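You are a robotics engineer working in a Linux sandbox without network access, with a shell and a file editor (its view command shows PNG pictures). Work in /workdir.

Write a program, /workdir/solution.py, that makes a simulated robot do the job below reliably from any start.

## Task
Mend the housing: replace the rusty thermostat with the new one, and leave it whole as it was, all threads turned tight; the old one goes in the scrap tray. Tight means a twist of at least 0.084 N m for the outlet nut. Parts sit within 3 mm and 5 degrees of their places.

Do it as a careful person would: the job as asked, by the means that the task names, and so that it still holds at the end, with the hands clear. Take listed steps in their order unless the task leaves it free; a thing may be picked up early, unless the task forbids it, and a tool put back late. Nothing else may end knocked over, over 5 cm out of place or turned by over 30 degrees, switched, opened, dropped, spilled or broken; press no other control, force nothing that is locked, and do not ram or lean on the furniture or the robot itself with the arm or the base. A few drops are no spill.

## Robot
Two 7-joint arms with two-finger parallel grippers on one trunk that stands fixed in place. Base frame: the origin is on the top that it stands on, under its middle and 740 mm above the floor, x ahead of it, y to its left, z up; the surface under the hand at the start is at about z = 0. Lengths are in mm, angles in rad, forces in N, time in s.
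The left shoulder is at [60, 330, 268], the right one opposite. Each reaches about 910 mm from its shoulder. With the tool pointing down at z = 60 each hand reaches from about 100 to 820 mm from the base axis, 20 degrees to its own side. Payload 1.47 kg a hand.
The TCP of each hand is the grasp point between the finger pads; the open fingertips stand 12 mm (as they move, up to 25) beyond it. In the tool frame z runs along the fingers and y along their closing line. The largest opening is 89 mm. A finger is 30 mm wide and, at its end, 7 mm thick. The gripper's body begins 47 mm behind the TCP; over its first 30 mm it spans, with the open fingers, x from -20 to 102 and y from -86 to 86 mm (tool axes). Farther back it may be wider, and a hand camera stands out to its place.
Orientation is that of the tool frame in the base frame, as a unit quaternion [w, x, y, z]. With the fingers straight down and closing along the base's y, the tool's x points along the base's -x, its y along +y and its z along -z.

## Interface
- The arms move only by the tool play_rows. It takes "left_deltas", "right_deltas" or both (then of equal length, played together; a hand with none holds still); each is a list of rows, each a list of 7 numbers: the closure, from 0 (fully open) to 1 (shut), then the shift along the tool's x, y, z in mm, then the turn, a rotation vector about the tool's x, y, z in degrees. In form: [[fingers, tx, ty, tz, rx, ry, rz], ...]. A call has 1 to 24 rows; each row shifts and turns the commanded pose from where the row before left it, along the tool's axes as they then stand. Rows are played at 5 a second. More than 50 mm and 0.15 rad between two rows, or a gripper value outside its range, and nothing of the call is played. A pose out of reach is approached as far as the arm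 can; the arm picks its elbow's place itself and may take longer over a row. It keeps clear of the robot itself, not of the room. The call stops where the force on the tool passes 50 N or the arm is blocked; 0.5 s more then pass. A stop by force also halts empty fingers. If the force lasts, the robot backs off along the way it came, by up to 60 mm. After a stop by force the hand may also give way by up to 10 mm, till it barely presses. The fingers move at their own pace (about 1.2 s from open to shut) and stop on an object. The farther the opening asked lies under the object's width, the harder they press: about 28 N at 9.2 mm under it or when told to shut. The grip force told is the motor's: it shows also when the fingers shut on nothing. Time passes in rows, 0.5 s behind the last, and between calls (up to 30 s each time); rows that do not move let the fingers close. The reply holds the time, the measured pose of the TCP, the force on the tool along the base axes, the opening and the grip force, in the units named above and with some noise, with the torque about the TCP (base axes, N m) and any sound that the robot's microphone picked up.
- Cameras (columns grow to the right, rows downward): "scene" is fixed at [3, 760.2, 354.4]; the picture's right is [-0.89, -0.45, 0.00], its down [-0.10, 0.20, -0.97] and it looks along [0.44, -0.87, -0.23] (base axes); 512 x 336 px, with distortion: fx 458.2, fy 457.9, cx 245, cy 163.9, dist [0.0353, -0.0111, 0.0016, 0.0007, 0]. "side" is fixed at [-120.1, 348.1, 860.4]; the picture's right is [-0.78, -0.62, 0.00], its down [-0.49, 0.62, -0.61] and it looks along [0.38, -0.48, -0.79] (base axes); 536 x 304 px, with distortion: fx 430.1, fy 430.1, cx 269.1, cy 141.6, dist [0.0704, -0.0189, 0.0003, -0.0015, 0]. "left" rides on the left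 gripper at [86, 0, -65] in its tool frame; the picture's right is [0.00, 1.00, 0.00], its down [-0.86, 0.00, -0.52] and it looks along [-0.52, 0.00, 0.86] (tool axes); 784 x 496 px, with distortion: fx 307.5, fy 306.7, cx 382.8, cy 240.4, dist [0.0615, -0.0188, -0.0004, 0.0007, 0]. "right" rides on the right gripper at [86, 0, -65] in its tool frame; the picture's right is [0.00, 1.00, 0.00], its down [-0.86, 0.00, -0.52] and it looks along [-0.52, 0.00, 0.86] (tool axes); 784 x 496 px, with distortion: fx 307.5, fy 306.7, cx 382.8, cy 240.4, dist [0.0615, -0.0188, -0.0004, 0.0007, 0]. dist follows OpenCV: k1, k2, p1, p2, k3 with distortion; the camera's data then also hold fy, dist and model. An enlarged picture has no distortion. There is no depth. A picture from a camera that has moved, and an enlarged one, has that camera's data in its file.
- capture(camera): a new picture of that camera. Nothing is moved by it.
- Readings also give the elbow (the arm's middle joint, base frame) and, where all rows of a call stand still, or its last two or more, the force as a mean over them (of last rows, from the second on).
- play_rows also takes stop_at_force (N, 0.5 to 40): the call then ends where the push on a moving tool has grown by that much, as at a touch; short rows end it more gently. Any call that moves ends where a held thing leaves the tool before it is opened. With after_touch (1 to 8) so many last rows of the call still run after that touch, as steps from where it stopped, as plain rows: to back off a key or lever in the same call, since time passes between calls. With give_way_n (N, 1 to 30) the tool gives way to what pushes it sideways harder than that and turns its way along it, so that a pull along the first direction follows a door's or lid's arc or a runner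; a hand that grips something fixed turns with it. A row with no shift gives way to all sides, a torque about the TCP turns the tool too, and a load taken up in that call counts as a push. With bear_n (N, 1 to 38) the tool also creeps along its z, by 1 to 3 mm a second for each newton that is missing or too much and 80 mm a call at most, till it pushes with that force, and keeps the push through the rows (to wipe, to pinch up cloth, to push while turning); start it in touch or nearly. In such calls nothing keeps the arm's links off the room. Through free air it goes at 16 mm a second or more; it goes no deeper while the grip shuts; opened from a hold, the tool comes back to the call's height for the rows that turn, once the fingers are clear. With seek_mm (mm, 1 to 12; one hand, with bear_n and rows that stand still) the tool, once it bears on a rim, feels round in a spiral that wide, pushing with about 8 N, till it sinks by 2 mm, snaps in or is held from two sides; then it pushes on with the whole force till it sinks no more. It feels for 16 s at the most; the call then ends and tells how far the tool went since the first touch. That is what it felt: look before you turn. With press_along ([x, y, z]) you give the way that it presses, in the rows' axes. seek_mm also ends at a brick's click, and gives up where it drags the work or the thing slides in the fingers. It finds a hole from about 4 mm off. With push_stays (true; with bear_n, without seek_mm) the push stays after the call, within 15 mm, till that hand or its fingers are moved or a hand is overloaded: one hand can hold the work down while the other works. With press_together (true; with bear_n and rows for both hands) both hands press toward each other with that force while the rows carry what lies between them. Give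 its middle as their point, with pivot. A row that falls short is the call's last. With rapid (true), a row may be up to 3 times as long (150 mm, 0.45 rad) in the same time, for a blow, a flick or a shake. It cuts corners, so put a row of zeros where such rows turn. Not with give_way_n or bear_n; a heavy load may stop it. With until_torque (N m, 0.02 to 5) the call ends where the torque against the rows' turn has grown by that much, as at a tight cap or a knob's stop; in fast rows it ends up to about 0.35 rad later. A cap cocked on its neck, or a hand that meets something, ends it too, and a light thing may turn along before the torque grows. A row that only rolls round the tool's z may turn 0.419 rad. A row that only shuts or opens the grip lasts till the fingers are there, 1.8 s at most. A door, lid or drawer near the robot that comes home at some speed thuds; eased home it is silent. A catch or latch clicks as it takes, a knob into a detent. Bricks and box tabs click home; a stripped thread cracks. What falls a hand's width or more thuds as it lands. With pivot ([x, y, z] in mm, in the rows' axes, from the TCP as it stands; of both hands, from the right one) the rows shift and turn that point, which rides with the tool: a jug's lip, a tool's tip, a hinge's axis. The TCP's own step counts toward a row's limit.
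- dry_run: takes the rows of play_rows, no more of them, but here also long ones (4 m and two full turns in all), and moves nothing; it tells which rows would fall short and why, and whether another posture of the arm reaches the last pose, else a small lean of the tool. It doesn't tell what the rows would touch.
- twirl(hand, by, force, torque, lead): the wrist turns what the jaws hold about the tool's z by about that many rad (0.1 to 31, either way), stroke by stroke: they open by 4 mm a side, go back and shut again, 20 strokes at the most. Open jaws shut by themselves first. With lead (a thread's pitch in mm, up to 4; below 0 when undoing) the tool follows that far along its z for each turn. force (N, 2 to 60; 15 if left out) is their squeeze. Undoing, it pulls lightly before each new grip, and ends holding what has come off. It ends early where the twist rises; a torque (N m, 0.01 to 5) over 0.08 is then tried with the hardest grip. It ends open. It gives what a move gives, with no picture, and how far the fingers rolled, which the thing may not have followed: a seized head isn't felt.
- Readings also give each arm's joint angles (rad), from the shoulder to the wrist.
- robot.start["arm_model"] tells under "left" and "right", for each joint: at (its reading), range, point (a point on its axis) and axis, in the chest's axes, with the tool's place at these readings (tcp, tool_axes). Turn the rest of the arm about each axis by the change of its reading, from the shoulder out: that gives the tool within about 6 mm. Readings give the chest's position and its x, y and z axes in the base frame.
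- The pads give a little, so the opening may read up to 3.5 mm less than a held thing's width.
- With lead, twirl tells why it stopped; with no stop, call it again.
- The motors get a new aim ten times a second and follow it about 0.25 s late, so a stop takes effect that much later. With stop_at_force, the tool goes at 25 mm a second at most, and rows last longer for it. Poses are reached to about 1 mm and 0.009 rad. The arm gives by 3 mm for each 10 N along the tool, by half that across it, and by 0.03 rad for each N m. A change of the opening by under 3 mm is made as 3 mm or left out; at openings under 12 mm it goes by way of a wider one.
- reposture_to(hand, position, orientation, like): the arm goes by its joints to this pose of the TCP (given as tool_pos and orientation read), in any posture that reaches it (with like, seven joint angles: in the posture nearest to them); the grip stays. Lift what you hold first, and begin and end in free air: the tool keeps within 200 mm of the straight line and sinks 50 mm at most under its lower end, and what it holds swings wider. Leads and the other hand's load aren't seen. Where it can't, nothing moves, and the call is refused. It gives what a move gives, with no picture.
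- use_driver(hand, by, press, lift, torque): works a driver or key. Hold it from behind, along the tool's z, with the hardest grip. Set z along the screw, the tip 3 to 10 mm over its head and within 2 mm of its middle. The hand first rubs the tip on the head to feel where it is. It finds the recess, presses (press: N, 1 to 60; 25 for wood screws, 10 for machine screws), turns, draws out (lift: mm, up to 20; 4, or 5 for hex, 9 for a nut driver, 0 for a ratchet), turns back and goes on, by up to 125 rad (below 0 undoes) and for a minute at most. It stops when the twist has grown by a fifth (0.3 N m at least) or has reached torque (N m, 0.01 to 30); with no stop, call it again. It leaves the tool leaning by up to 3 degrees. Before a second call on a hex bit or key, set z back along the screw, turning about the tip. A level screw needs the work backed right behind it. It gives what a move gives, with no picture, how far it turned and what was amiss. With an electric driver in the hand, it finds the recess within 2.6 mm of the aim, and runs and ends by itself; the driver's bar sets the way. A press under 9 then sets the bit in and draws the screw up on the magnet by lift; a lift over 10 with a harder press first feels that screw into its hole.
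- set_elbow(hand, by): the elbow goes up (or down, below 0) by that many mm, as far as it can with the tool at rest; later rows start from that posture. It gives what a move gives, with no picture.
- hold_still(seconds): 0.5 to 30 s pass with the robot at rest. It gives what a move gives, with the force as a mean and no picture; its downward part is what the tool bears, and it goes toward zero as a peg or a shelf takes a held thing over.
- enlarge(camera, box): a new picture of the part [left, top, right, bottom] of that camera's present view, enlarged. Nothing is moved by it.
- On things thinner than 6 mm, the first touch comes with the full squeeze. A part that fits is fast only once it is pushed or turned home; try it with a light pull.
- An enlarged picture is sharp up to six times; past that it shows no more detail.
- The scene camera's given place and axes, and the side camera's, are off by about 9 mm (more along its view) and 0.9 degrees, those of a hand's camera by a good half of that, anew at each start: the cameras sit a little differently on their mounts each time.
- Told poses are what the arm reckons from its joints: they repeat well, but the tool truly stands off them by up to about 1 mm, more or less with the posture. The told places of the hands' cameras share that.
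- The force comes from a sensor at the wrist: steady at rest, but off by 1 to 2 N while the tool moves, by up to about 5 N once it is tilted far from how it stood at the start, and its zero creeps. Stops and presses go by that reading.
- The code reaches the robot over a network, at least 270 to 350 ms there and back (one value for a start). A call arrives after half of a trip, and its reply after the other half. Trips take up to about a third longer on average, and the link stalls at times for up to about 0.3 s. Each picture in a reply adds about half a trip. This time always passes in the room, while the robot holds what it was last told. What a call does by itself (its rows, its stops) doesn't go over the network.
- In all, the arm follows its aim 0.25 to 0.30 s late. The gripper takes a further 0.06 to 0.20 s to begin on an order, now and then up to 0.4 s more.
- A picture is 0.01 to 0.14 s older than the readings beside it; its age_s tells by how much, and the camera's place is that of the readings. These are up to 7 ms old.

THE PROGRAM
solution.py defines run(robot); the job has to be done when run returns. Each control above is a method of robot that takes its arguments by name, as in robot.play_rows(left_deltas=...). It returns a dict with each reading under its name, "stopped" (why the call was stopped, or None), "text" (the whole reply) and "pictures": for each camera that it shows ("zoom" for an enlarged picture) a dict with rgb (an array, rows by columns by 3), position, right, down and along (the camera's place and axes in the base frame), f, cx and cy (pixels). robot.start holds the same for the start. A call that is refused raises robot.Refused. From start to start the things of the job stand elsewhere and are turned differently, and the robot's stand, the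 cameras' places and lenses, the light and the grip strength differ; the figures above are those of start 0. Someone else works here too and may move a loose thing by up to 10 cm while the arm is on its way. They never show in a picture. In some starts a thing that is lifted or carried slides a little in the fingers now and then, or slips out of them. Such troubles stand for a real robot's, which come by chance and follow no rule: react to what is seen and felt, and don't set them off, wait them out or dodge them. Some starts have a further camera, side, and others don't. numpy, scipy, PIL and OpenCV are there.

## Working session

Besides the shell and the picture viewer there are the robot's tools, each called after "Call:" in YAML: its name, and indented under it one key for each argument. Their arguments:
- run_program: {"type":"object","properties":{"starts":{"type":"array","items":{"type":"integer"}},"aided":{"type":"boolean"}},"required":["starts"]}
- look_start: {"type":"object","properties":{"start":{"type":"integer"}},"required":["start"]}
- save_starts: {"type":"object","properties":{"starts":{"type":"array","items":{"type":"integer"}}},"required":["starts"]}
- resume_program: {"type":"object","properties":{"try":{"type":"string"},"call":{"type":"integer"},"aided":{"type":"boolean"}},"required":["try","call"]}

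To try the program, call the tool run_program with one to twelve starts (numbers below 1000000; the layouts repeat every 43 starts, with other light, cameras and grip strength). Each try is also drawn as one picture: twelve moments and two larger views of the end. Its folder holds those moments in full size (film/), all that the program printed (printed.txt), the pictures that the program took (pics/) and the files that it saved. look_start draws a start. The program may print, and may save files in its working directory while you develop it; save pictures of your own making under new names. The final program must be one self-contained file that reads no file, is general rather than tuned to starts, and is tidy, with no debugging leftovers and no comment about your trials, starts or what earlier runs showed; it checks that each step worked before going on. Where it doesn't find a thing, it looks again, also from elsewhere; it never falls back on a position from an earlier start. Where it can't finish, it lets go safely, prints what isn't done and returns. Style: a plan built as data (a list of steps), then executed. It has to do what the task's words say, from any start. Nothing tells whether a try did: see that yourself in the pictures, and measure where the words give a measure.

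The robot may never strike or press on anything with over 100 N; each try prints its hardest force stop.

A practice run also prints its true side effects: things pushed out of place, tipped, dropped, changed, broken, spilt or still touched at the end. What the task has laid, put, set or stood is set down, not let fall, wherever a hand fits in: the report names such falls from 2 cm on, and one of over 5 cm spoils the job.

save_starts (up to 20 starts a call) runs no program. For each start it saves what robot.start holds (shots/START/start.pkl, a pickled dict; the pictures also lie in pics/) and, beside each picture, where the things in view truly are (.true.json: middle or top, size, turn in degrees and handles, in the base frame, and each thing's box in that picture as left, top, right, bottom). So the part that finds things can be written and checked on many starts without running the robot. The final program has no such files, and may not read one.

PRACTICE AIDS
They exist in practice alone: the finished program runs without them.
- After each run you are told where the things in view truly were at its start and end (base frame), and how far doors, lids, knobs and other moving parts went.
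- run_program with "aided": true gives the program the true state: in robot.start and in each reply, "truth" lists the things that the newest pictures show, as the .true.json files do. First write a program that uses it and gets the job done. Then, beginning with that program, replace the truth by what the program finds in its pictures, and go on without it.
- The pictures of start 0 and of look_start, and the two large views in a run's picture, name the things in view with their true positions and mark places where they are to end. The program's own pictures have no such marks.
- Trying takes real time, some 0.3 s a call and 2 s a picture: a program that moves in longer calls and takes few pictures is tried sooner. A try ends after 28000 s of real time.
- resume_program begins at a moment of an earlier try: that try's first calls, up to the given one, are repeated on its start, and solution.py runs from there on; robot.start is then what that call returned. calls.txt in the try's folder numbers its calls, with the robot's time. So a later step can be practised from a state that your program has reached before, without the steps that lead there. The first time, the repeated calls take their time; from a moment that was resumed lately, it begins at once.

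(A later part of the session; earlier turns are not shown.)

```bash
cd /workdir; cat src/30_arm.py
```

```text
# ---------------------------------------------------------------- the arm

CAMERA = pose_of((86.2, 0, -64.0), (0, -31.13, 0)) @ upright(0, 0, 0, 90)
TRAVEL_HEIGHT = 205.0
FELT_HEIGHT = 160.0
EASY_ROLL = 135.0
UPPER_ARM, FOREARM = 298.0, 351.0


def hand(opening):
    """Balls (x, y, z, radius) in tool axes that fill the camera, the fingers' links and the wrist."""
    link = 35 + opening / 2
    return np.array([(88, 0, -68, 25), (0, -link, -40, 20), (0, link, -40, 20), (0, 0, -100, 42), (0, 0, -190, 60)])


def lowest(tool, opening):
    """The height of the hand's lowest point."""
    tips = [(x, y * (opening / 2 + 7), fingertip(opening), 0) for x in (-15, 15) for y in (-1, 1)]
    balls = np.r_[tips, hand(opening)]
    return (apply(tool, balls[:, :3])[:, 2] - balls[:, 3]).min()


def backed(tool, distance):
    """The tool drawn back from a grasp, as nearly upward as the jaws allow."""
    closing = tool[:3, 1]
    return shifted(tool, *distance * unit(closing * (closing @ DOWN) - DOWN))


class Setback(Exception):
    """Something went otherwise than planned; the step may be tried again."""


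class Balk(Setback):
    """The hand could not get to a pose."""

    def __init__(self, tool, message):
        super().__init__(message)
        self.tool = tool


class Arm:
    """One arm: it keeps the commanded pose, and how far the tool truly stands off it."""

    def __init__(self, robot, side):
        self.robot, self.side = robot, side
        self.sign = 1 if side == "left" else -1
        self.readings = dict(robot.start)
        joint = robot.start["arm_model"][side]["point"][1]
        self.shoulder = np.add(robot.start["chest position"], np.array(joint) @ robot.start["chest axes"])
        self.command = self.told()
        self.error = np.zeros(6)
        self.opening = self.width
        self.mount = np.eye(4)

    def call(self, control, **arguments):
        try:
            reply = getattr(self.robot, control)(**arguments)
        except self.robot.Refused as refusal:
            raise Setback(f"{control} was refused: {refusal}") from refusal
        self.readings.update(reply)
        return reply

    def reading(self, name):
        return self.readings[f"{self.side}_{name}"]

    def told(self):
        w, x, y, z = self.reading("orientation")
        return pose_of(self.reading("tool_pos"), Rotation.from_quat([x, y, z, w]).as_rotvec(degrees=True))

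    @property
    def width(self):
        return float(self.reading("gripper_width"))

    @property
    def pose(self):
        return nudged(self.command, self.error)

    def easy_yaw(self, position):
        """The tool's yaw at a place with the last joint in the middle of its range."""
        x, y = np.subtract(position[:2], self.shoulder[:2])
        return math.degrees(math.atan2(y, x)) + 180

    def wrist(self, pose):
        """With the elbow up: where the wrist bends as seen from the shoulder, the forearm's
        direction, and the direction from the bend across to the tool's axis."""
        axis, top = pose[:3, 2], apply(pose, (0, 0, -247)) - self.shoulder
        forearm = unit(top * (1, 1, 0))
        for _ in range(3):
            across = unit(forearm - (forearm @ axis) * axis)
            bend = top - 76 * across
            span = length(bend)
            fold = math.acos(min(1, (span ** 2 + FOREARM ** 2 - UPPER_ARM ** 2) / (2 * FOREARM * span)))
            slope = math.asin(bend[2] / span) - fold - 0.22
            forearm = np.append(unit(bend[:2]) * math.cos(slope), math.sin(slope))
        return bend, forearm, across

    def roll(self, pose):
        """About how far the last joint is turned from its middle at a tool pose."""
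        x, y, _ = self.wrist(pose)[2] @ pose[:3, :3]
        return math.degrees(math.atan2(y, x))

    def reaches(self, pose):
        bend = self.wrist(pose)[0]
        return 105 < length(bend) < 640 and length(bend[:2]) > 70

    def flexed(self, pose):
        """How far the wrist is from being straight or bent backward, 1 at best."""
        bend, forearm, _ = self.wrist(pose)
        side = unit(np.cross(bend, DOWN))
        return pose[:3, 2] @ np.cross(side, forearm) + 0.6 * abs(pose[:3, 2] @ side)

    def row(self, shift=(0, 0, 0), turn=(0, 0, 0)):
        closure = float(np.clip(1 - self.opening / FULL_OPENING, 0, 1))
        return [closure] + [round(float(value), 1) for value in (*shift, *turn)]

    def path(self, goals, step, turn=8.2):
        """Poses from the commanded one through the goals that keep the last joint off its stops."""
        start, joint = self.command, self.sign * math.degrees(self.reading("joint angles")[6])
        for goal in goals:
            goal = nudged(goal, -self.error)
            way, lean = goal[:3, 3] - start[:3, 3], swing(start[:3, 2], goal[:3, 2])
            spin = turn_of(inverse(pose_of(turn=lean) @ start) @ goal)[2]
            change = -spin - wrap(self.easy_yaw(goal[:3, 3]) - self.easy_yaw(start[:3, 3]))
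            joint += change + wrap(self.roll(goal) - self.roll(start) - change)
            spin, joint = spin + joint - wrap(joint), wrap(joint)
            count = math.ceil(max(length(way) / step, math.hypot(spin, length(lean)) / turn, 1))
            for share in np.arange(1, count + 1) / count:
                yield nudged(start, [*way * share, *lean * share]) @ upright(0, 0, 0, spin * share)
            start = goal

    def rows_along(self, poses):
        rows, now = [], self.command
        for pose in poses:
            change = inverse(now) @ pose
            rows.append(self.row(change[:3, 3], turn_of(change)))
            now = now @ pose_of(rows[-1][1:4], rows[-1][4:])
        return rows

    def can(self, *goals):
        """Whether the arm can travel to these poses in turn."""
        way = [self.pose]
        for goal in goals:
            way += self.route(way[-1], goal, TRAVEL_HEIGHT) + [goal]
        if min(map(self.flexed, self.path(way[1:], 150, 20))) < 0.3:
            return False
        rows = self.rows_along(self.path(way[1:], 400, 60))[:24]
        try:
            return "every row is in reach" in self.robot.dry_run(**{self.side + "_deltas": rows})["text"]
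        except self.robot.Refused:
            return False

    def play(self, rows, **options):
        """Play rows. Returns why they were stopped, or None."""
        for first in range(0, len(rows), 24):
            batch, before = rows[first:first + 24], self.told()
            reply = self.call("play_rows", **{self.side + "_deltas": batch}, **options)
            end = functools.reduce(lambda pose, row: pose @ pose_of(row[1:4], row[4:]), batch, self.command)
            if reply["stopped"]:
                self.catch_up(before, end)
                return reply["stopped"]
            off = inverse(end) @ self.told()
            if length(off[:3, 3]) > 8 or length(turn_of(off)) > 6:
                self.command = self.told()
                raise Balk(end, f"the {self.side} arm fell short of its goal")
            self.command = end
        return None

    def catch_up(self, before, end):
        """Work out where the commanded pose was left by a call that stopped short of its end."""
        told, way = self.told(), unit(end[:3, 3] - self.command[:3, 3])
        guess = shifted(self.command, *way * (way @ (told[:3, 3] - before[:3, 3])))
        if length(turn_of(inverse(self.command) @ end)) > 3:
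            guess = nudged(guess, [0, 0, 0, 0, 0, yaw_of(told) - yaw_of(guess)])
        astray = length(guess[:3, 3] - told[:3, 3]) > 3 or length(turn_of(inverse(guess) @ told)) > 2
        self.command = told if astray else guess

    def move(self, *goals, step=45.0):
        """Go through free air."""
        stopped = self.play(self.rows_along(self.path(goals, step)))
        if stopped and "blocked" in stopped:
            raise Balk(goals[-1], f"the {self.side} arm was blocked")
        if stopped:
            raise Setback(f"the {self.side} arm was stopped: {stopped}")

    def raised(self, pose, height):
        """A pose raised to a height, or as far as the arm reaches."""
        poses = (shifted(pose, dz=dz) for dz in np.linspace(max(height - pose[2, 3], 0), 0, 16))
        return next(filter(self.reaches, poses), pose)

    def route(self, start, goal, height):
        """The poses on the way up from one pose and over to another."""
        way = [start, goal]
        if apart(*way) < 4 and length(turn_of(inverse(start) @ goal)) < 10:
            return []
        near, far = sorted(way, key=lambda pose: self.raised(pose, height)[2, 3], reverse=True)
        if self.raised(far, height)[2, 3] < height - 1:
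            way.insert(1, shifted(far, *(near[:2, 3] - far[:2, 3]) / 2))
        return [self.raised(pose, height) for pose in way]

    def travel(self, goal, height=TRAVEL_HEIGHT, step=45.0):
        """Go up, over and down to a pose; near the table the last stretch is felt."""
        brink = self.raised(goal, min(FELT_HEIGHT, height, goal[2, 3] + 50))
        self.move(*self.route(self.pose, goal, height), brink, step=step)
        self.raise_elbow()
        if brink[2, 3] > goal[2, 3] and self.feel(goal, 12, step=10):
            raise Balk(goal, f"the {self.side} hand met something on its way down")

    def feel(self, goal, force=4.0, step=4.0):
        """Go slowly to a pose. Returns whether something was met on the way."""
        return self.play(self.rows_along(self.path([goal], step)), stop_at_force=force) is not None

    def seek(self):
        """Feel round for the way on, with what is held bearing on a rim."""
        self.call("play_rows", **{self.side + "_deltas": [self.row()] * 2}, bear_n=6, seek_mm=3)
        self.command = self.told()

    def grip(self, opening):
        self.opening = opening
        self.play([self.row()])

    def wait(self, seconds):
        self.call("hold_still", seconds=seconds)

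    def raise_elbow(self):
        """Bring the elbow back over the line from shoulder to wrist, and unwind the arm if need be."""
        x, y = unit(self.wrist(self.command)[0][:2])
        if lean_of(self.command) < 10 and abs(np.subtract(self.reading("elbow"), self.shoulder) @ (-y, x, 0)) > 45:
            self.call("set_elbow", hand=self.side, by=150)
        if self.command[2, 3] > TRAVEL_HEIGHT - 5 and lean_of(self.command) < 10:
            self.unwind(self.command)

    def unwind(self, goal):
        """If a joint has run far from its usual place, go to a pose by the joints."""
        joints = self.reading("joint angles")
        if abs(joints[2]) < 1.4 and abs(joints[4]) < 1.9 and joints[5] > 0 and abs(joints[6]) < 3.03:
            return
        x, y, _ = goal[:3, 3] - self.shoulder
        like = [-self.sign * math.atan2(y, x), 0.2, 0, joints[3], 0, 1.0, self.sign * math.radians(self.roll(goal))]
        *turn, w = Rotation.from_matrix(goal[:3, :3]).as_quat().tolist()
        self.call("reposture_to", hand=self.side, position=goal[:3, 3].tolist(), orientation=[w, *turn], like=like)
        self.command = self.told()

    def look(self, free=True):
        """A picture of the hand camera. In free air its place also tells where the tool stands."""
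        picture = self.call("capture", camera=self.side)["pictures"][self.side]
        axes = Rotation.from_matrix(np.c_[picture["right"], picture["down"], picture["along"]])
        told = pose_of(picture["position"], axes.as_rotvec(degrees=True))
        tool = told @ inverse(CAMERA)
        if free:
            self.error = np.r_[tool[:3, 3] - self.command[:3, 3], turn_of(tool @ inverse(self.command))]
        return View(picture, told @ self.mount, fingers(self.width).at(tool), tool)
```

```bash
cd /workdir; sed -n 1,450p src/40_job.py
```

```text
# ---------------------------------------------------------------- the job

SEEN = 0.55             # the least share of its edges that a part must show when it is looked for
CONFIRMED = 0.45        # where it is expected
SUSPECTED = 0.3         # and to be worth a closer look
PITCH = 1.25            # of the studs' thread
STROKE = 240.0
TIGHT = 0.084
ON_TABLE = (2, 2, 0.5, 0.2, 0.2, 2)
IN_HAND = (0.6, 0.6, 2.5, 2, 2, 2)
ASIDES = ((0, 0), (0, 0), (0.8, 0), (-0.8, 0), (0, 0.8), (0, -0.8))


def levelled(pose, z=0.0):
    return upright(*pose[:2, 3], z, yaw_of(pose))


def stands(pose):
    return tilt_of(pose) < 7 and pose[2, 3] < 4


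def alike(pose, other, period):
    """The pose turned by whole periods until it stands most nearly like the other."""
    turned = yaw_of(other) - yaw_of(pose)
    return pose @ upright(0, 0, 0, turned - wrap(turned, period))


def equivalents(part, pose, hold):
    """The tool poses that have a held part at a pose, or at one that looks the same."""
    return [pose @ upright(0, 0, 0, turn) @ inverse(hold) for turn in np.arange(0, 360, part.period)]


@dataclasses.dataclass
class Move:
    """One way to pick a part up and let it go otherwise."""
    cost: float
    grasp: Grasp
    rest: np.ndarray                # how it lies afterwards
    release: np.ndarray             # and how when it is let go


def strain(part, pose, grasp, sink):
    """How awkward a grasp is on a part that lies on the table; the fingers may go that far below the part."""
    tool = pose @ grasp.tool
    if lean_of(tool) > 70:
        return math.inf
    spare = lowest(tool, grasp.opening) - part.model.bottom(pose)
    return math.inf if spare < -sink else 0.01 * lean_of(tool) ** 2 + 60 * abs(tool[2, 1]) - 4 * min(spare, 2)


def moves(part, pose):
    """The moves that leave a part no farther from upright."""
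    for grasp, firmness in grasps(part):
        pick = strain(part, pose, grasp, 3) - 2 * firmness
        for rest, sway in itertools.product(rests(part), {0, part.sway / 2, part.sway}):
            if pick < math.inf and tilt_of(rest) < tilt_of(pose) + 15 and (stands(rest) or sway < part.sway):
                easing = pose_of(turn=sway * unit(swing((rest @ grasp.tool)[:3, 2], DOWN)))
                release = grounded(part, easing @ rest)
                detour = 0 if stands(rest) else 150 + tilt_of(rest)
                cost = pick + strain(part, release, grasp, 8) + 1.5 * sway + detour
                if cost < math.inf:
                    yield Move(cost, grasp, rest, release)


def next_grasp(part, rest):
    return min(moves(part, rest), key=lambda move: move.cost).grasp


def mismatch(part, pose, other):
    """How far a part's holes, or else its middle, lie apart at two poses, along each axis."""
    marks = [(-STUD, 0, 0), (STUD, 0, 0)] if part.period == 360 else [(0, 0, 0)]
    return np.abs(apply(pose, marks) - apply(other, marks)).max(axis=0)


class Job:
    """What is known of the work, and the steps that change it."""

    def __init__(self, robot):
        self.arms = [Arm(robot, side) for side in ("left", "right")]
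        self.arm, self.idle = None, None
        self.table = TableMap()
        self.poses = {}                 # where each thing was last seen
        self.scores = {}                # how well it showed while the table was surveyed
        self.seated = {RUSTY, GASKET, OUTLET, *NUTS}
        self.upset = {NEW}              # parts that may lie otherwise than upright
        self.balks = []                 # tool poses that the hand could not get to
        self.held, self.hold = None, None       # the part in the hand and its pose in tool axes
        self.grasped = None             # the grasp that it was taken with

    # ---- seeing

    def pose(self, part):
        if part is self.held:
            return self.arm.pose @ self.hold
        return self.poses[HOUSING] @ part.seat if part in self.seated else self.poses[part]

    def loose(self):
        """The parts that are known to stand on the table."""
        return [part for part in self.poses if part not in (HOUSING, TRAY, self.held, *self.seated)]

    def assembly(self):
        """The housing with all that sits on it."""
        return HOUSING.model + total(part.model.at(part.seat) for part in self.seated)

    def screen(self, view, *parts):
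        """Whatever may stand in front of these parts."""
        tall = [HOUSING, *self.seated] + [OUTLET] * (OUTLET in self.loose() and OUTLET not in self.upset)
        models = [p.model.blind().at(shifted(self.pose(p), dz=-0.8)) for p in tall if p not in parts]
        if self.held not in (None, *parts):
            models.append(self.held.model.blind().at(view.tool @ self.hold))
        return total(models)

    def follow(self, part, view, guess=None, spread=ON_TABLE):
        """Measure a part that is about where it is expected. Returns its pose, or None."""
        guess = levelled(self.poses[part]) if guess is None else guess
        leads = [OUTLET] if part is HOUSING and OUTLET in self.seated else []
        model = part.model + total(lead.model.at(lead.seat) for lead in leads)
        pose, support = fit(model, guess, [view], spread, self.screen(view, part, *leads), (10, 5, 3, 2, 2))
        if leads:
            pose, _ = fit(part.model, pose, [view], np.divide(spread, 4), self.screen(view, part), (2, 2))
        return pose if support >= CONFIRMED else None

    def follow_housing(self, view):
        pose = self.follow(HOUSING, view)
        if pose is None:
            raise Setback("the housing is not where it was")
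        self.poses[HOUSING] = pose

    def look_alikes(self, part):
        """Poses of the things that a part could be mistaken for, and how far to keep from each."""
        if part in NUTS:
            return [(self.pose(nut), 10) for nut in NUTS if nut is not part and nut is not self.held]
        return [(self.poses[TRAY], 90)] if part in (NEW, RUSTY) and TRAY in self.poses else []

    def spot(self, part, view, around, radius, slack=1.0, least=SEEN):
        """Look for a thing that stands on the table. Returns how well it showed, or 0."""
        model = self.assembly() if part is HOUSING else part.model + part.alone
        screen = self.screen(view, part) if HOUSING in self.poses and part is not HOUSING else Model()
        pose, score = recognise(view, part, model, around, radius, screen, slack, taken=self.look_alikes(part))
        if score < least:
            return 0
        if part is HOUSING and not self.seated & {OUTLET, GASKET}:
            pose = alike(pose, self.poses[HOUSING], 180)
        self.poses[part] = levelled(pose)
        return score

    def traces(self, part, view):
        hues = {"brass", "rust"} if part.colour in ("brass", "rust") else {part.colour}
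        twins = [other.model.blind().at(pose) for other, pose in self.others(part)
                 if other.colour in hues and other not in self.seated & {RUSTY, NEW}]
        return Traces(view, part.colour, total(twins) + SENSOR.at(self.poses[HOUSING]))

    def sighting(self, part, views, around, radius, tried=(), guess=None):
        """The pose, tipped or raised as it may be, in which pictures show a loose part best, and how well."""
        table, seat = self.table, apply(self.poses[HOUSING] @ shifted(part.seat, dz=part.entry / 2), part.model.middle)
        room = (self.head_room() > 0) & (table.distance(seat) < 450) & (table.cells[..., 0] > 60)
        traces, screen = [self.traces(part, view) for view in views], self.screen(views[0], part)
        places = lumps(traces, part.size, around, radius, functools.partial(table.at, room))
        places = [place for place in places if all(length((place - other)[:2]) > part.size for other in tried)][:3]
        if length((seat - around)[:2]) < radius:
            places.append(seat)
        found = [(None, 0.0) if guess is None else settle(part, views, [guess], screen)]
        for place in places:
            found.append(settle(part, views, tumbled(part.model, traces, place, part.size), screen))
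            if found[-1][1] > 0.7:
                break
        return max(found, key=lambda result: result[1])

    def lookouts(self, part):
        """Tool poses to look for a thing from, with the middle and radius of the search."""
        arm, housing = self.arm, self.poses[HOUSING][:3, 3]
        if part in self.poses:
            place = self.poses[part][:3, 3]
            yield self.above(place, TRAVEL_HEIGHT), place, 130
            yield self.above(place, 300, arm.easy_yaw(place)), place, 220
        middle = (housing + arm.shoulder) / 2
        for place in (housing, middle + 0.3 * (housing - middle)):
            for roll in (-110, 0, 110):
                yield self.above(place, 340, arm.easy_yaw(place) + roll), place, 450

    def look_from(self, lookout):
        """A picture from a pose, or from as near it as the arm gets."""
        with contextlib.suppress(Balk):
            self.go(lookout)
        return self.arm.look()

    def locate(self, part):
        """Go over a thing and find it, from elsewhere if need be."""
        for lookout, around, radius in self.lookouts(part):
            view = self.look_from(lookout)
            if part is not HOUSING and self.spot(part, view, around, radius):
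                return view
            pose = self.follow(part, view) if part in self.poses and radius < 300 else None
            if pose is not None:
                self.poses[part] = pose
                return view
            if part is HOUSING and self.spot(part, view, around, radius):
                return view
        raise Setback(f"the {part.name} is nowhere to be seen")

    def search(self, part):
        """Find a loose part however it lies: first from above, then from two places close by."""
        tried, self.arm.opening = [], 60
        for lookout, around, radius in self.lookouts(part):
            view = self.look_from(lookout)
            self.table.add(view)
            pose, score = self.sighting(part, [view], around, radius, tried)
            if score < (0.62 if part.colour == HOUSING.colour else SUSPECTED):
                continue
            if score < 0.75 or not stands(pose) or part in NUTS:
                tried.append(apply(pose, part.model.middle))
                views = self.close_views(part, tried[-1])
                if not views:
                    continue
                pose, score = self.sighting(part, views, tried[-1], 30 + part.size / 2, guess=pose)
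            if score >= SEEN:
                self.poses[part] = pose
                return
        raise Setback(f"the {part.name} is nowhere to be seen")

    def close_views(self, part, place):
        """Two pictures of a place from side by side, as low as the hand safely gets; none if it can't."""
        arm, obstacles, views = self.arm, self.obstacles(), []
        pairs = [[self.above(apply(upright(*place, yaw), (30, y, 0)), height, yaw) for y in (-35, 35)]
                 for yaw in range(0, 360, 20) for height in (place[2] + 2 * part.size + 55, 175 + part.size / 2)]
        pairs = [pair for pair in pairs if all(self.gaps(tool, obstacles).min() > 0 for tool in pair)]
        for tool in max(pairs, default=[],
                        key=lambda pair: min(self.ease(tool, obstacles) - 0.2 * tool[2, 3] for tool in pair)):
            if not views:
                self.go(tool)
            elif arm.feel(tool, 12, step=10):
                raise Balk(tool, "the hand met something while it looked")
            views.append(arm.look())
        return views

    def follow_hold(self, view):
        """Measure how the held part sits in the hand; it may have slid down. Returns whether it was seen."""
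        self.check_hold()
        part, known, screen = self.held, view.tool @ self.hold, self.screen(view, self.held)
        fits = [fit(part.model, shifted(known, dz=-slide), [view], IN_HAND, screen, (6, 4, 3, 2, 2))
                for slide in (0, 6, 12)]
        pose, support = max(fits, key=lambda result: result[1] - 0.007 * abs(result[0][2, 3] - known[2, 3]))
        if support >= (CONFIRMED if pose[2, 3] < known[2, 3] + 3 else 0.7) and mismatch(part, pose, known).max() > 0.5:
            self.hold = inverse(view.tool) @ pose
        return support >= CONFIRMED

    def check_hold(self):
        if self.held and self.arm.width < self.grasped.width - 5:
            part, self.poses[self.held] = self.held, levelled(self.pose(self.held))
            self.held = None
            self.upset.add(part)
            raise Setback(f"the {part.name} has slipped out of the fingers")

    # ---- moving about

    def above(self, place, height, yaw=None):
        """A tool pose over a place, or as near it as the arm reaches."""
        arm = self.arm
        if yaw is None:
            roll = wrap(yaw_of(arm.pose) - arm.easy_yaw(place))
            yaw = arm.easy_yaw(place) + np.clip(roll, -130, 130)
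        aside = np.subtract(place[:2], self.idle.shoulder[:2])
        way = self.idle.shoulder[:2] + unit(aside) * max(length(aside), 200) - arm.shoulder[:2]
        limit = math.sqrt(680 ** 2 - (height + 225 - arm.shoulder[2]) ** 2)
        return pointing_down((*arm.shoulder[:2] + unit(way) * np.clip(length(way), 170, limit), height), yaw)

    def off_robot(self):
        """The cells of the table that are clear of the robot's own feet."""
        feet = [arm.shoulder for arm in self.arms] + [np.array([20.0, 0.0])]
        return np.min([self.table.distance(foot) for foot in feet], axis=0) > 100

    def head_room(self):
        """For each cell of the table, how far it is from anything that may be tall."""
        table = self.table
        free = table.bare | table.low | (table.distance(self.poses[HOUSING][:3, 3]) < 100)
        room = table.room(free & self.off_robot())
        _, islands = cv2.connectedComponents((room > 10).astype(np.uint8))
        mainland = islands == table.at(islands, self.poses[HOUSING][:2, 3])
        return room * cv2.dilate(mainland.astype(np.uint8), np.ones((5, 5), np.uint8))

    def obstacles(self):
        """For each kind of thing in the hand's way, how far each cell is from it, and its height."""
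        table, outlet_on = self.table, OUTLET in self.seated
        found = [(self.head_room(), 300), (table.room(table.bare), 32), (np.zeros(table.SHAPE), 0),
                 (table.distance(self.poses[HOUSING][:3, 3]) - 60, 138 if outlet_on else STUD_TOP)]
        if OUTLET in self.loose():
            found.append((table.distance(self.poses[OUTLET][:3, 3]) - 60, 75))
        return [(np.maximum(distance, 0), height) for distance, height in found]

    def go(self, goal):
        """Travel to a pose: with a load slowly and just over the housing, and high up past anything tall."""
        arm, height = self.arm, TRAVEL_HEIGHT
        if self.held:
            drop = max(tool[2, 3] - self.held.model.bottom(tool @ self.hold) for tool in (arm.pose, goal))
            height = drop + (148 if OUTLET in self.seated else 122)
        way = np.linspace(arm.pose[:2, 3], goal[:2, 3], 20)
        room = self.table.at(self.head_room(), way)
        if length(way[-1] - way[0]) > 60 and room.min() < (min(15, room[0], room[-1]) if self.held else 25):
            far = np.linalg.norm(way - arm.shoulder[:2], axis=1).max()
            height = np.clip(math.sqrt(max(695 ** 2 - far ** 2, 0)) + arm.shoulder[2] - 225, TRAVEL_HEIGHT, 345)
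        try:
            arm.travel(goal, height, 20 if self.held else 45)
        finally:
            self.check_hold()

    def gaps(self, tool, obstacles):
        """How far the parts of the hand and the wrist keep from things."""
        arm, shape = self.arm, hand(30)
        balls = np.r_[np.c_[apply(tool, shape[:, :3]), shape[:, 3]], [[*arm.shoulder + arm.wrist(tool)[0], 65]]]
        return np.min([np.hypot(self.table.at(distance, balls[:, :2]), np.maximum(balls[:, 2] - height, 0))
                       for distance, height in obstacles], axis=0) - balls[:, 3]

    def ease(self, tool, obstacles):
        """How comfortable a tool pose is for the arm, and how clear the hand keeps of things."""
        arm, gaps, roll = self.arm, self.gaps(tool, obstacles), abs(self.arm.roll(tool))
        balked = sum(50 * (tool[:3, :3] * balk[:3, :3]).sum(axis=0).clip(0).prod()
                     for balk in self.balks if apart(tool, balk) < 70)
        return (np.minimum(gaps, 30).sum() + 3 * np.minimum(gaps, 0).sum() - balked
                - 0.1 * roll - 5 * max(0, roll - EASY_ROLL) - 500 * max(0, 0.5 - arm.flexed(tool))
                - 500 * (not arm.reaches(shifted(tool, dz=45))))

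    def clearance(self, tool, opening, *others):
        """How far the hand keeps off things, given with their poses, on its way to a grasp."""
        points = np.concatenate([apply(pose, thing.model.edges[::2, :3]) for thing, pose in others])
        points = points[np.argsort(np.linalg.norm(points - tool[:3, 3], axis=1))[:5000]]
        balls, gaps = hand(opening), []
        for distance in (0, 15, 30, 45, 70):
            local = apply(inverse(backed(tool, distance)), points)
            gaps += [gripper(opening).gap(local), (np.linalg.norm(local[:, None] - balls[:, :3], axis=2) - balls[:, 3]).min()]
        return min(gaps)

    def others(self, part):
        """All the known things but one, with their poses."""
        return [(other, self.pose(other)) for other in {*self.seated, *self.poses} - {part}]

    def easiest(self, part, pose, hold):
        """Of the equivalent tool poses, the easiest."""
        obstacles, others = self.obstacles(), self.others(part)
        return max(equivalents(part, pose, hold), key=lambda tool: self.ease(tool, obstacles)
                   + 30 * min(0, self.clearance(tool, part.grasp.opening, *others) - 3))

    def nearest(self, part, pose, hold):
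        """Of the same poses, the one that needs the least turn of the hand."""
        return alike(pose, self.arm.pose @ hold, part.period) @ inverse(hold)

    def clear_view(self, part, pose, hold):
        """Of the same poses, the one whose camera stands farthest from the outlet's pipe."""
        pipe = self.poses[HOUSING] @ upright(0, 90, 0)
        tools = [tool for tool in equivalents(part, pose, hold) if abs(self.arm.roll(tool)) < EASY_ROLL]
        return max(tools, key=lambda tool: apart(tool @ CAMERA, pipe))

    def free_spot(self, part):
        """A place on the bare table where a part can be set down and fetched again; big parts choose first."""
        table = self.table
        away, reach = table.distance(self.poses[HOUSING][:3, 3]), table.distance(self.arm.shoulder)
        room = np.min([distance for distance, height in self.obstacles() if height > 50], axis=0)
        free = table.bare & self.off_robot() & (away > 88)
        for other in self.loose():
            free &= table.distance(self.poses[other][:3, 3]) > other.radius
        for claimant in [big for big in (OUTLET, GASKET) if big in self.seated or big is part] + [part]:
            spare = table.room(free) - claimant.radius
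            score = (2 * np.minimum(spare, 25) + 4 * np.minimum(spare, 0) + np.minimum(room, 90) - 0.15 * away
                     - 500 * ((reach < 220) | (reach > 620) | (table.distance(self.idle.shoulder) < 215)))
            spot = table.cells[np.unravel_index(np.argmax(score), score.shape)]
            free &= table.distance(spot) > claimant.radius
            if claimant is part:
                return spot

    def places(self, spot, rest, *tools):
        """The poses of a part in a rest at a spot; first those that suit these tool poses in its axes."""
        obstacles, now = self.obstacles(), yaw_of(self.arm.pose)

        def merit(place):
            turn = wrap(yaw_of(place @ tools[0]) - now)
            return sum(self.ease(place @ tool, obstacles) for tool in tools) - 0.1 * abs(turn)

        start = now - yaw_of(rest @ tools[0])
        return sorted((upright(*spot, 0, start + turn) @ rest for turn in range(-180, 180, 15)), key=merit, reverse=True)

    def put_away(self):
        """Set the held part down on the bare table, tipped as it is."""
        part, pose = self.held, self.pose(self.held)
        rest = np.eye(4) if tilt_of(pose) < 10 else grounded(part, shifted(pose, *-pose[:3, 3]))
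        places = self.places(self.free_spot(part), rest, inverse(self.hold))
        self.set_down(next((place for place in places if self.arm.can(place @ inverse(self.hold))), places[0]))

    # ---- handling

    def grasp(self, part, grasp=None, choose=None):
        """Find a part and shut the fingers on it."""
        arm, seated, grasp = self.arm, part in self.seated, grasp or part.grasp
        if not seated:
            self.stand_up(part)
        hold, arm.opening = inverse(grasp.tool), grasp.opening
        view = self.locate(HOUSING if seated else part)
        pose = self.measure(part, view) if seated else self.poses[part]
        tool = (choose or self.easiest)(part, pose, hold)
        if not seated and (self.clearance(tool, grasp.opening, *self.others(part)) < 0 or not arm.reaches(tool)):
            raise Balk(tool, f"the hand has no room at the {part.name}")
        self.go(backed(tool, grasp.hover))
        view = arm.look()
        if seated:
            self.follow_housing(view)
        self.close_on(part, grasp, self.nearest(part, self.measure(part, view, pose), hold))

    def close_on(self, part, grasp, tool):
        """Feel down to a grasp and shut the fingers; for a flat part they go down on the table."""
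        arm, sunk = self.arm, max(0, -lowest(tool, grasp.width))
        met = arm.feel(backed(tool, grasp.hover - 8), 8, step=10) or arm.feel(tool, 5)
        if met and arm.pose[2, 3] > tool[2, 3] + sunk + 2.5:
            raise Balk(tool, f"the fingers met something on the way to the {part.name}")
        self.hold = inverse(arm.pose) @ tool @ inverse(grasp.tool)
        if sunk > 2:
            arm.move(shifted(arm.pose, dz=-1))
        arm.grip(0)
        if not (-3.5 if grasp is part.grasp else -7) < arm.width - grasp.width < 3.5:
            raise Setback(f"the fingers have not got the {part.name}")
        self.grasped = dataclasses.replace(grasp, width=min(grasp.width, arm.width))

    def stand_up(self, part):
        """See to it that a loose part stands upright on the table, where the hand can get at it."""
        for _ in range(6):
            if part not in self.upset:
                return
            self.search(part)
            if stands(self.poses[part]) and all(apart(self.poses[part], balk) > 70 for balk in self.balks):
                self.poses[part] = levelled(self.poses[part])
                self.upset.discard(part)
            else:
                self.turn_over(part)
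        raise Setback(f"the {part.name} won't stand")

    def turn_over(self, part):
        """Pinch a part where it can be had, and set it down in the open, upright or nearer to that."""
        arm, move = self.arm, None if self.under_outlet(part) else self.best_move(part)
        if move is None:
            self.make_room(part)
            return
        grasp, place = move
        arm.opening = grasp.opening
        self.go(backed(self.poses[part] @ grasp.tool, grasp.hover))
        view = arm.look()
        pose, support = fit(part.model, self.poses[part], [view], (1, 1, 0.5, 1, 1, 2), self.screen(view, part),
                            (5, 3, 2, 2))
        if support < SUSPECTED:
            raise Setback(f"the {part.name} is not where it was")
        self.close_on(part, grasp, pose @ grasp.tool)
        self.lift(part, 25)
        self.set_down(place)
```

```bash
cd /workdir; sed -n 451,890p src/40_job.py
```

```text
    def best_move(self, part):
        """A grasp and a pose to let go in that bring a part as far toward upright as the arm can, or None."""
        pose, obstacles, spot, others = self.poses[part], self.obstacles(), self.free_spot(part), self.others(part)
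        ease = functools.cache(lambda grasp: self.ease(pose @ grasp.tool, obstacles))
        gap = functools.cache(lambda grasp: self.clearance(pose @ grasp.tool, grasp.opening, (part, pose), *others))
        can = functools.cache(lambda grasp: self.arm.can(backed(pose @ grasp.tool, grasp.hover), pose @ grasp.tool))
        ranked = sorted(moves(part, pose), key=lambda move: move.cost - ease(move.grasp))
        for least, move in itertools.product((0, -3), ranked):
            grasp = move.grasp
            if gap(grasp) < least or not can(grasp):
                continue
            tools = [grasp.tool] + ([] if stands(move.rest) else [next_grasp(part, move.rest).tool])
            for place in self.places(spot, move.release, *tools)[:3]:
                tool = place @ grasp.tool
                if (self.clearance(tool, grasp.opening, (part, place), *others) >= least
                        and self.arm.can(pose @ grasp.tool, tool, backed(tool, grasp.hover))):
                    return grasp, place
        return None

    def under_outlet(self, part):
        """Whether the loose outlet stands over a part."""
        points, sky = apply(self.poses[part], part.model.edges[:, :3]), self.poses[part][:3, 3] - 1000 * DOWN
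        return part is not OUTLET and OUTLET in self.loose() and OUTLET.model.at(self.poses[OUTLET]).hides(points, sky).any()

    def make_room(self, part):
        """Move the biggest loose thing next to a part out of the way."""
        near = [other for other in self.loose() if other not in self.upset and other is not RUSTY
                and apart(self.poses[other], self.poses[part]) < other.radius + 80]
        if not near:
            raise Setback(f"the hand can't get at the {part.name}")
        other = max(near, key=lambda thing: thing.radius)
        self.grasp(other)
        self.lift(other, 45)
        self.put_away()

    def measure(self, part, view, guess=None):
        """The pose of a part that stands on the table or sits on the housing; a nut may be anywhere on its stud."""
        place, on_stud = self.pose(part), part in NUTS and part in self.seated
        if part not in self.seated:
            place = levelled(place, self.poses[HOUSING][2, 3])
        start = upright(*place[:3, 3], yaw_of(place if guess is None else guess))
        guesses = [start @ upright(0, 0, z, turn) for z in ((0, 4, 8) if on_stud else [0])
                   for turn in ((0, 20, 40) if part in NUTS else [0])]
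        spread = (2, 2, 0.5, 0.2, 0.2, 5)
        if part in self.seated:
            spread = (0.3, 0.3, 2, 0.2, 0.2, 8) if on_stud else (1, 1, 1, 0.2, 0.2, 5)
        screen = self.screen(view, part)
        pose, support = max((fit(part.model, guess, [view], spread, screen, (8, 5, 3, 2, 2)) for guess in guesses),
                            key=lambda result: result[1])
        if support < CONFIRMED:
            raise Setback(f"the {part.name} is not where it was")
        if on_stud:
            return upright(*place[:2, 3], max(place[2, 3], pose[2, 3]), yaw_of(pose))
        return levelled(pose, place[2, 3])

    def lift(self, part, height):
        """Draw the gripped part straight up, gently."""
        self.held, self.balks = part, []
        self.seated.discard(part)
        stuck = self.arm.feel(shifted(self.arm.pose, dz=height), 12)
        self.check_hold()
        if stuck:
            raise Setback(f"the {part.name} sticks")

    def set_down(self, place):
        """Lower the held part to a pose until it touches, and let go. One that has swung round touches early."""
        arm, part = self.arm, self.held
        self.go(shifted(place, dz=45) @ inverse(self.hold))
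        seen = self.follow_hold(arm.look())
        tool = place @ inverse(self.hold)
        arm.move(shifted(tool, dz=42))
        touched = arm.feel(shifted(tool, dz=14), 4) or arm.feel(shifted(tool, dz=-8), 3.5, step=2)
        self.check_hold()
        if touched and arm.pose[2, 3] > tool[2, 3] + max(0, -lowest(tool, self.grasped.width)) + 8:
            if seen:
                self.table.bare &= self.table.distance(place[:3, 3]) > 50
                raise Setback(f"something is in the way of the {part.name}")
            self.upset.add(part)
        self.let_go(place)

    def let_go(self, place):
        self.poses[self.held], self.held = place, None
        self.back_off()

    def back_off(self):
        self.arm.grip(self.grasped.opening)
        self.arm.move(backed(self.arm.pose, self.grasped.hover), step=20)

    def line_up(self, height, aside):
        """Bring the held part exactly over its seat by sight. Returns the tool's pose at the seat."""
        arm, part = self.arm, self.held
        for count in range(4):
            seat = levelled(self.poses[HOUSING], self.poses[HOUSING][2, 3]) @ part.seat
            tool = shifted(self.nearest(part, seat, self.hold), *aside)
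            goal = shifted(tool, dz=height)
            if count == 3 or (mismatch(part, goal @ self.hold, self.pose(part)) < (0.35, 0.35, 1)).all():
                break
            arm.move(goal, step=15)
            view = arm.look()
            self.follow_hold(view)
            self.follow_housing(view)
        return tool

    def insert(self, depth, choose=None):
        """Lower the held part onto the housing until it is at most that far over its seat."""
        arm, part = self.arm, self.held
        tool = (choose or self.easiest)(part, self.poses[HOUSING] @ part.seat, self.hold)
        self.go(shifted(tool, dz=(148 if OUTLET in self.seated else 116) - part.seat[2, 3]))
        view = arm.look()
        self.follow_hold(view)
        self.follow_housing(view)
        for aside in ASIDES:
            tool = self.line_up(part.entry + 4, aside)
            arm.feel(shifted(tool, dz=depth - 4), 4, step=2)
            if part in NUTS and arm.pose[2, 3] - tool[2, 3] >= depth:
                arm.seek()
            self.check_hold()
            if arm.pose[2, 3] - tool[2, 3] < depth:
                return
            arm.move(shifted(arm.pose, dz=tool[2, 3] + part.entry + 7 - arm.pose[2, 3]), step=4)
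        raise Setback(f"the {part.name} does not go onto its seat")

    def regrip(self, sweep):
        """Rows that let go of a nut, turn the hand by a sweep and take the nut again."""
        arm, count = self.arm, math.ceil(abs(sweep) / 24)
        arm.opening = 21
        rows = [arm.row()] + [arm.row(turn=(0, 0, -sweep / count))] * count
        arm.opening = 0
        return rows + [arm.row()]

    def stroke(self, sweep, step=24.0, pitch=PITCH):
        """Rows that turn the held nut along its thread; below 0 is clockwise from above."""
        count = round(abs(sweep) / step)
        rises = np.diff(np.round(np.linspace(0, pitch * sweep / 360, count + 1), 1))
        return [self.arm.row((0, 0, -rise), (0, 0, -sweep / count)) for rise in rises]

    def start_of_stroke(self, sweep):
        """A chooser of the grasp on a nut that leaves the wrist room for a stroke."""
        return lambda *grasp: min(equivalents(*grasp), key=lambda tool: abs(self.arm.roll(tool) + sweep / 2))

    # ---- the steps

    def find_housing(self):
        for x, pitch in ((370, 20), (460, 0), (400, 40)):
            for arm in self.arms:
                lookout = pointing_down((x, arm.sign * 150, 380), arm.sign * 15, pitch)
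                arm.move(arm.raised(arm.pose, 360))
                arm.unwind(lookout)
                arm.travel(lookout, 340)
                self.survey(arm.look())
            if HOUSING in self.poses:
                return
        raise Setback("the housing is nowhere to be seen")

    def survey(self, view):
        """Note the bare table in a picture, and the things that it shows better than any before."""
        self.table.add(view)
        for part in (TRAY, NEW) if self.arm else (HOUSING, TRAY, NEW):
            best = self.scores.get(part, SEEN)
            score = self.spot(part, view, (450, 0), 480, slack=3, least=best)
            if score:
                self.scores[part] = score
        if NEW in self.poses and TRAY in self.poses and apart(self.poses[NEW], self.poses[TRAY]) < 90:
            del self.poses[NEW], self.scores[NEW]

    def choose_arm(self):
        """The nearer arm on the side of the gasket's tab works; the other waits out of the way."""
        def cost(arm):
            x, y, _ = apply(inverse(self.poses[HOUSING]), arm.shoulder)
            return y > 0, math.hypot(x, y)
        self.arm, self.idle = _, idle = sorted(self.arms, key=cost)
        position = idle.shoulder + (430, -20 * idle.sign, 230)
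        parked = pointing_down(position, idle.easy_yaw(position) - idle.sign * 135)
        idle.unwind(parked)
        idle.move(parked)

    def calibrate(self):
        """Find how the camera truly sits on the hand, from views of the housing all round."""
        arm, model, told, seen = self.arm, self.assembly(), [], []
        arm.mount = np.eye(4)
        for roll in (-120, 0, 120):
            place = self.poses[HOUSING][:3, 3]
            arm.travel(pointing_down((*place[:2], 215), arm.easy_yaw(place) + arm.sign * roll), 340)
            view = arm.look()
            pose, score = recognise(view, HOUSING, model, place, 130, slack=3)
            if score < SEEN:
                self.locate(HOUSING)
                raise Setback("the housing is not where it was")
            pose, _ = fit(model, pose, [view], (2, 2, 3, 0.7, 0.7, 1), reaches=(6, 3, 2, 2, 2))
            self.poses[HOUSING] = levelled(pose)
            told.append(view.pose)
            seen.append(inverse(view.pose) @ pose)
            self.survey(view)

        def misfit(x):
            marks, twist = oblong(70, -100, 100, -100, 100), CAMERA[2, :3] @ x[6:]
            return np.append([apply(camera @ pose_of(x[3:6], x[6:]) @ housing, marks)
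                              - apply(upright(x[0], x[1], 0, x[2]), marks) for camera, housing in zip(told, seen)], twist)

        housing = self.poses[HOUSING]
        result = least_squares(misfit, [*housing[:2, 3], yaw_of(housing)] + [0] * 6)
        if np.abs(result.fun).max() > 1.2:
            raise Setback("the views of the housing disagree")
        arm.mount = pose_of(result.x[3:6], result.x[6:])
        self.poses[HOUSING] = upright(*result.x[:2], 0, result.x[2])

    def unscrew(self, part):
        arm = self.arm
        if part in self.seated:
            self.grasp(part, choose=self.start_of_stroke(STROKE))
            for count in range(16):
                arm.play((self.regrip(-STROKE) if count else []) + self.stroke(STROKE))
                if count >= 9:
                    before = arm.pose
                    if not arm.feel(shifted(before, dz=7), 3.5, step=1.5):
                        break
                    arm.move(before)
            else:
                raise Setback(f"the {part.name} does not come off")
            self.lift(part, 10)
        self.lay_aside(part)

    def lay_aside(self, part):
        if part in self.seated:
            self.grasp(part)
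            self.lift(part, part.entry + 6)
        if part is self.held:
            self.put_away()
        self.stand_up(part)
        self.locate(part)

    def peel_off(self, part):
        """The gasket tends to cling: it is given time to peel off while the studs still guide it."""
        if part in self.seated:
            self.grasp(part)
            for rise, looks in ((12, 8), (14, 20)):
                self.lift(part, rise)
                for _ in range(looks):
                    self.arm.wait(8)
                    if self.gasket_lies(self.arm.look(False)):
                        break
            self.lift(part, 14)
        self.lay_aside(part)

    def gasket_lies(self, view):
        self.follow_housing(view)
        seat = self.pose(GASKET)
        _, support = fit(GASKET.model, seat, [view], (1, 1, 0.3, 0.3, 0.3, 1), self.screen(view, GASKET), (5, 3, 2, 2))
        return support > 0.73

    def tray_place(self, hold):
        """Where in the tray a thermostat that is held like this can be set, or None."""
        arm, tray, grasp = self.arm, levelled(self.poses[TRAY]), inverse(hold)
        towards = apply(inverse(tray), arm.shoulder)[:2]
        for limit in (15, 25, 34):
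            x, y, _ = apply(tray, (*np.clip(towards, -limit, limit), 0))
            place = upright(x, y, 4, arm.easy_yaw((x, y)) - yaw_of(grasp))
            if all(arm.reaches(shifted(place, dz=dz) @ grasp) for dz in (0, 45)):
                return place
        return None

    def scrapped(self, view):
        """Whether a picture shows a solid disc of rust within the tray."""
        disc = np.r_[dots(24, 17, count=16), dots(24, 11, count=10), dots(24, 5, count=4)]
        places = (self.poses[TRAY] @ upright(x, y, 0) for x in range(-48, 49, 3) for y in range(-48, 49, 3))
        return RUSTY not in self.seated and any(view.has("rust", apply(place, disc)).mean() > 0.85 for place in places)

    def scrap(self, part):
        if self.scrapped(self.locate(TRAY)):
            return
        choices = [leaning_grasp(pitch) for pitch in (0, 15, 25, 35, 42, 48)]
        self.grasp(part, next((g for g in choices if self.tray_place(inverse(g.tool)) is not None), choices[-1]))
        self.lift(part, 42 if part in self.seated else 15)
        place = self.tray_place(self.hold)
        if place is None:
            raise Setback("the scrap tray is out of reach")
        self.go(shifted(place, dz=45) @ inverse(self.hold))
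        if self.follow(TRAY, self.arm.look()) is None:
            raise Setback("the scrap tray is not where it was")
        self.set_down(place)
        if not self.scrapped(self.arm.look()):
            raise Setback(f"the {part.name} is not in the scrap tray")

    def put_on(self, part, depth=1.5):
        """Fetch a part and set it on the housing, at most depth over its seat."""
        if part in self.seated:
            return
        self.grasp(part)
        view = self.arm.look(free=False)
        self.poses[part] = view.tool @ self.hold
        self.hold = inverse(view.tool) @ alike(self.measure(part, view), self.poses[part], part.period)
        self.lift(part, 15)
        self.insert(depth, self.clear_view if part in NUTS else None)
        self.let_go(self.poses[HOUSING] @ part.seat)
        self.check_seat(part, self.arm.look())

    def check_seat(self, part, view):
        """Count a part as seated if the picture shows it there, and not askew after a fall."""
        if part is NEW and RUSTY in self.seated:
            return
        fallen = part in self.upset - self.seated
        self.seated.add(part)
        try:
            self.follow_housing(view)
            if part.shows(view, self.measure(part, view)) < SUSPECTED:
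                raise Setback(f"the {part.name} is not on its seat")
            seat = self.pose(part)
            if fallen and tilt_of(self.sighting(part, [view], seat[:3, 3], 40, guess=seat)[0]) > 15:
                raise Setback(f"the {part.name} lies askew on the housing")
        except Setback:
            self.seated.discard(part)
            raise
        self.upset.discard(part)

    def screw_on(self, part):
        arm = self.arm
        if part not in self.seated:
            self.put_on(part, 10.5)
        self.grasp(part, choose=self.start_of_stroke(-STROKE))
        home, floor = yaw_of(arm.pose), (self.pose(part) @ part.grasp.tool)[2, 3] + 1
        for _ in range(16):
            back = 60 * round(((home - yaw_of(arm.pose) + 30) % 360 - 30) / 60)
            if back:
                arm.play(self.regrip(back))
            height = arm.pose[2, 3] - floor
            rows = self.stroke(-STROKE, 24 if height > 2.5 else 10, PITCH if height > 0 else 0)
            if arm.play(rows, until_torque=0.1) and self.tighten() > 1.25 * TIGHT:
                break
        else:
            raise Setback(f"the {part.name} does not get tight")
        self.back_off()
        view = arm.look()
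        self.follow_housing(view)
        if self.measure(part, view)[2, 3] > self.pose(part)[2, 3] + 3:
            self.unscrew(part)
            raise Setback(f"the {part.name} has jammed above its seat")

    def tighten(self):
        """Turn the held nut on by small steps until it is well tight, or its corners spread the jaws.

        A light push keeps the housing from turning along. Returns the twist that the nut has taken."""
        arm, twists, twist = self.arm, [], 0.0
        arm.play([arm.row((0, 0, 1.5))])
        while len(twists) < 3 or (len(twists) < 16 and twist < 2 * TIGHT and arm.width < 14.1):
            arm.play(self.stroke(-3, 3))
            twists.append(arm.reading("wrist_torque")[2])
            twist = max(twist, sum(twists[-3:]) / 3)
        arm.play([arm.row((0, 0, -1.5))])
        print("twists", np.round(twists, 3))
        return twist

    def free_hand(self):
        """Get the hand clear of the work, and set down whatever it holds."""
        arm = self.arm
        if self.held is None:
            arm.grip(max(arm.opening, min(arm.width + 12, FULL_OPENING)))
        if arm.pose[2, 3] < 170:
            with contextlib.suppress(Setback):
                arm.feel(arm.raised(backed(arm.pose, 20), min(arm.pose[2, 3] + 60, 190)), 12)
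        self.check_hold()
        if self.held:
            self.put_away()
        if lean_of(arm.pose) > 10:
            arm.feel(self.above(arm.pose[:3, 3], max(arm.pose[2, 3], TRAVEL_HEIGHT)), 12, step=15)

    def withdraw(self):
        if self.arm:
            self.free_hand()
            self.arm.move(self.arm.raised(self.arm.pose, 260))

    def recover(self, setback, *parts):
        """After a setback: empty the hand, see where the housing is, and whether the step's part is on it."""
        if isinstance(setback, Balk):
            self.balks.append(setback.tool)
        if self.arm is None:
            return
        self.free_hand()
        self.arm.unwind(self.above(self.arm.pose[:3, 3], 300))
        view = self.locate(HOUSING)
        for part in parts:
            self.upset.add(part)
            with contextlib.suppress(Setback):
                self.check_seat(part, view)


def leaning_grasp(pitch):
    """A grasp on a thermostat's bridge with the fingers leaning, their lower corner just clear of it."""
    slope = max(math.tan(math.radians(pitch)), 1e-6)
    middle = (min(30 * math.cos(math.radians(pitch)), 10 / slope) - 10 * slope) / 2
    return dataclasses.replace(RUSTY.grasp, tool=pointing_down((middle, 0, 31.3), 0, pitch) @ pose_of((15, 0, -25)))


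PLAN = [
    ("find the housing", Job.find_housing),
    ("choose the arm", Job.choose_arm),
    ("calibrate the hand camera", Job.calibrate),
    ("find the new thermostat and stand it up", Job.stand_up, NEW),
    ("take off the first nut", Job.unscrew, NUTS[0]),
    ("take off the second nut", Job.unscrew, NUTS[1]),
    ("take off the outlet", Job.peel_off, OUTLET),
    ("take off the gasket", Job.lay_aside, GASKET),
    ("put the rusty thermostat in the scrap tray", Job.scrap, RUSTY),
    ("seat the new thermostat", Job.put_on, NEW),
    ("put the gasket back", Job.put_on, GASKET),
    ("put the outlet back", Job.put_on, OUTLET),
    ("screw on the first nut", Job.screw_on, NUTS[0]),
    ("screw on the second nut", Job.screw_on, NUTS[1]),
    ("check that the first nut is still tight", Job.screw_on, NUTS[0]),
    ("take the hand away", Job.withdraw),
]


def attempt(job, title, action, *parts):
    setback = None
    for _ in range(8):
        try:
            if setback:
                job.recover(setback, *parts)
            action(job, *parts)
            print("done:", title)
            return True
        except Setback as trouble:
            setback = trouble
            print(f"setback ({title}): {setback}")
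    return False


def run(robot):
    job = Job(robot)
    for index, step in enumerate(PLAN):
        if not attempt(job, *step):
            attempt(job, *PLAN[-1])
            print("NOT DONE:", "; ".join(title for title, *_ in PLAN[index:-1] or PLAN[-1:]))
            return
```

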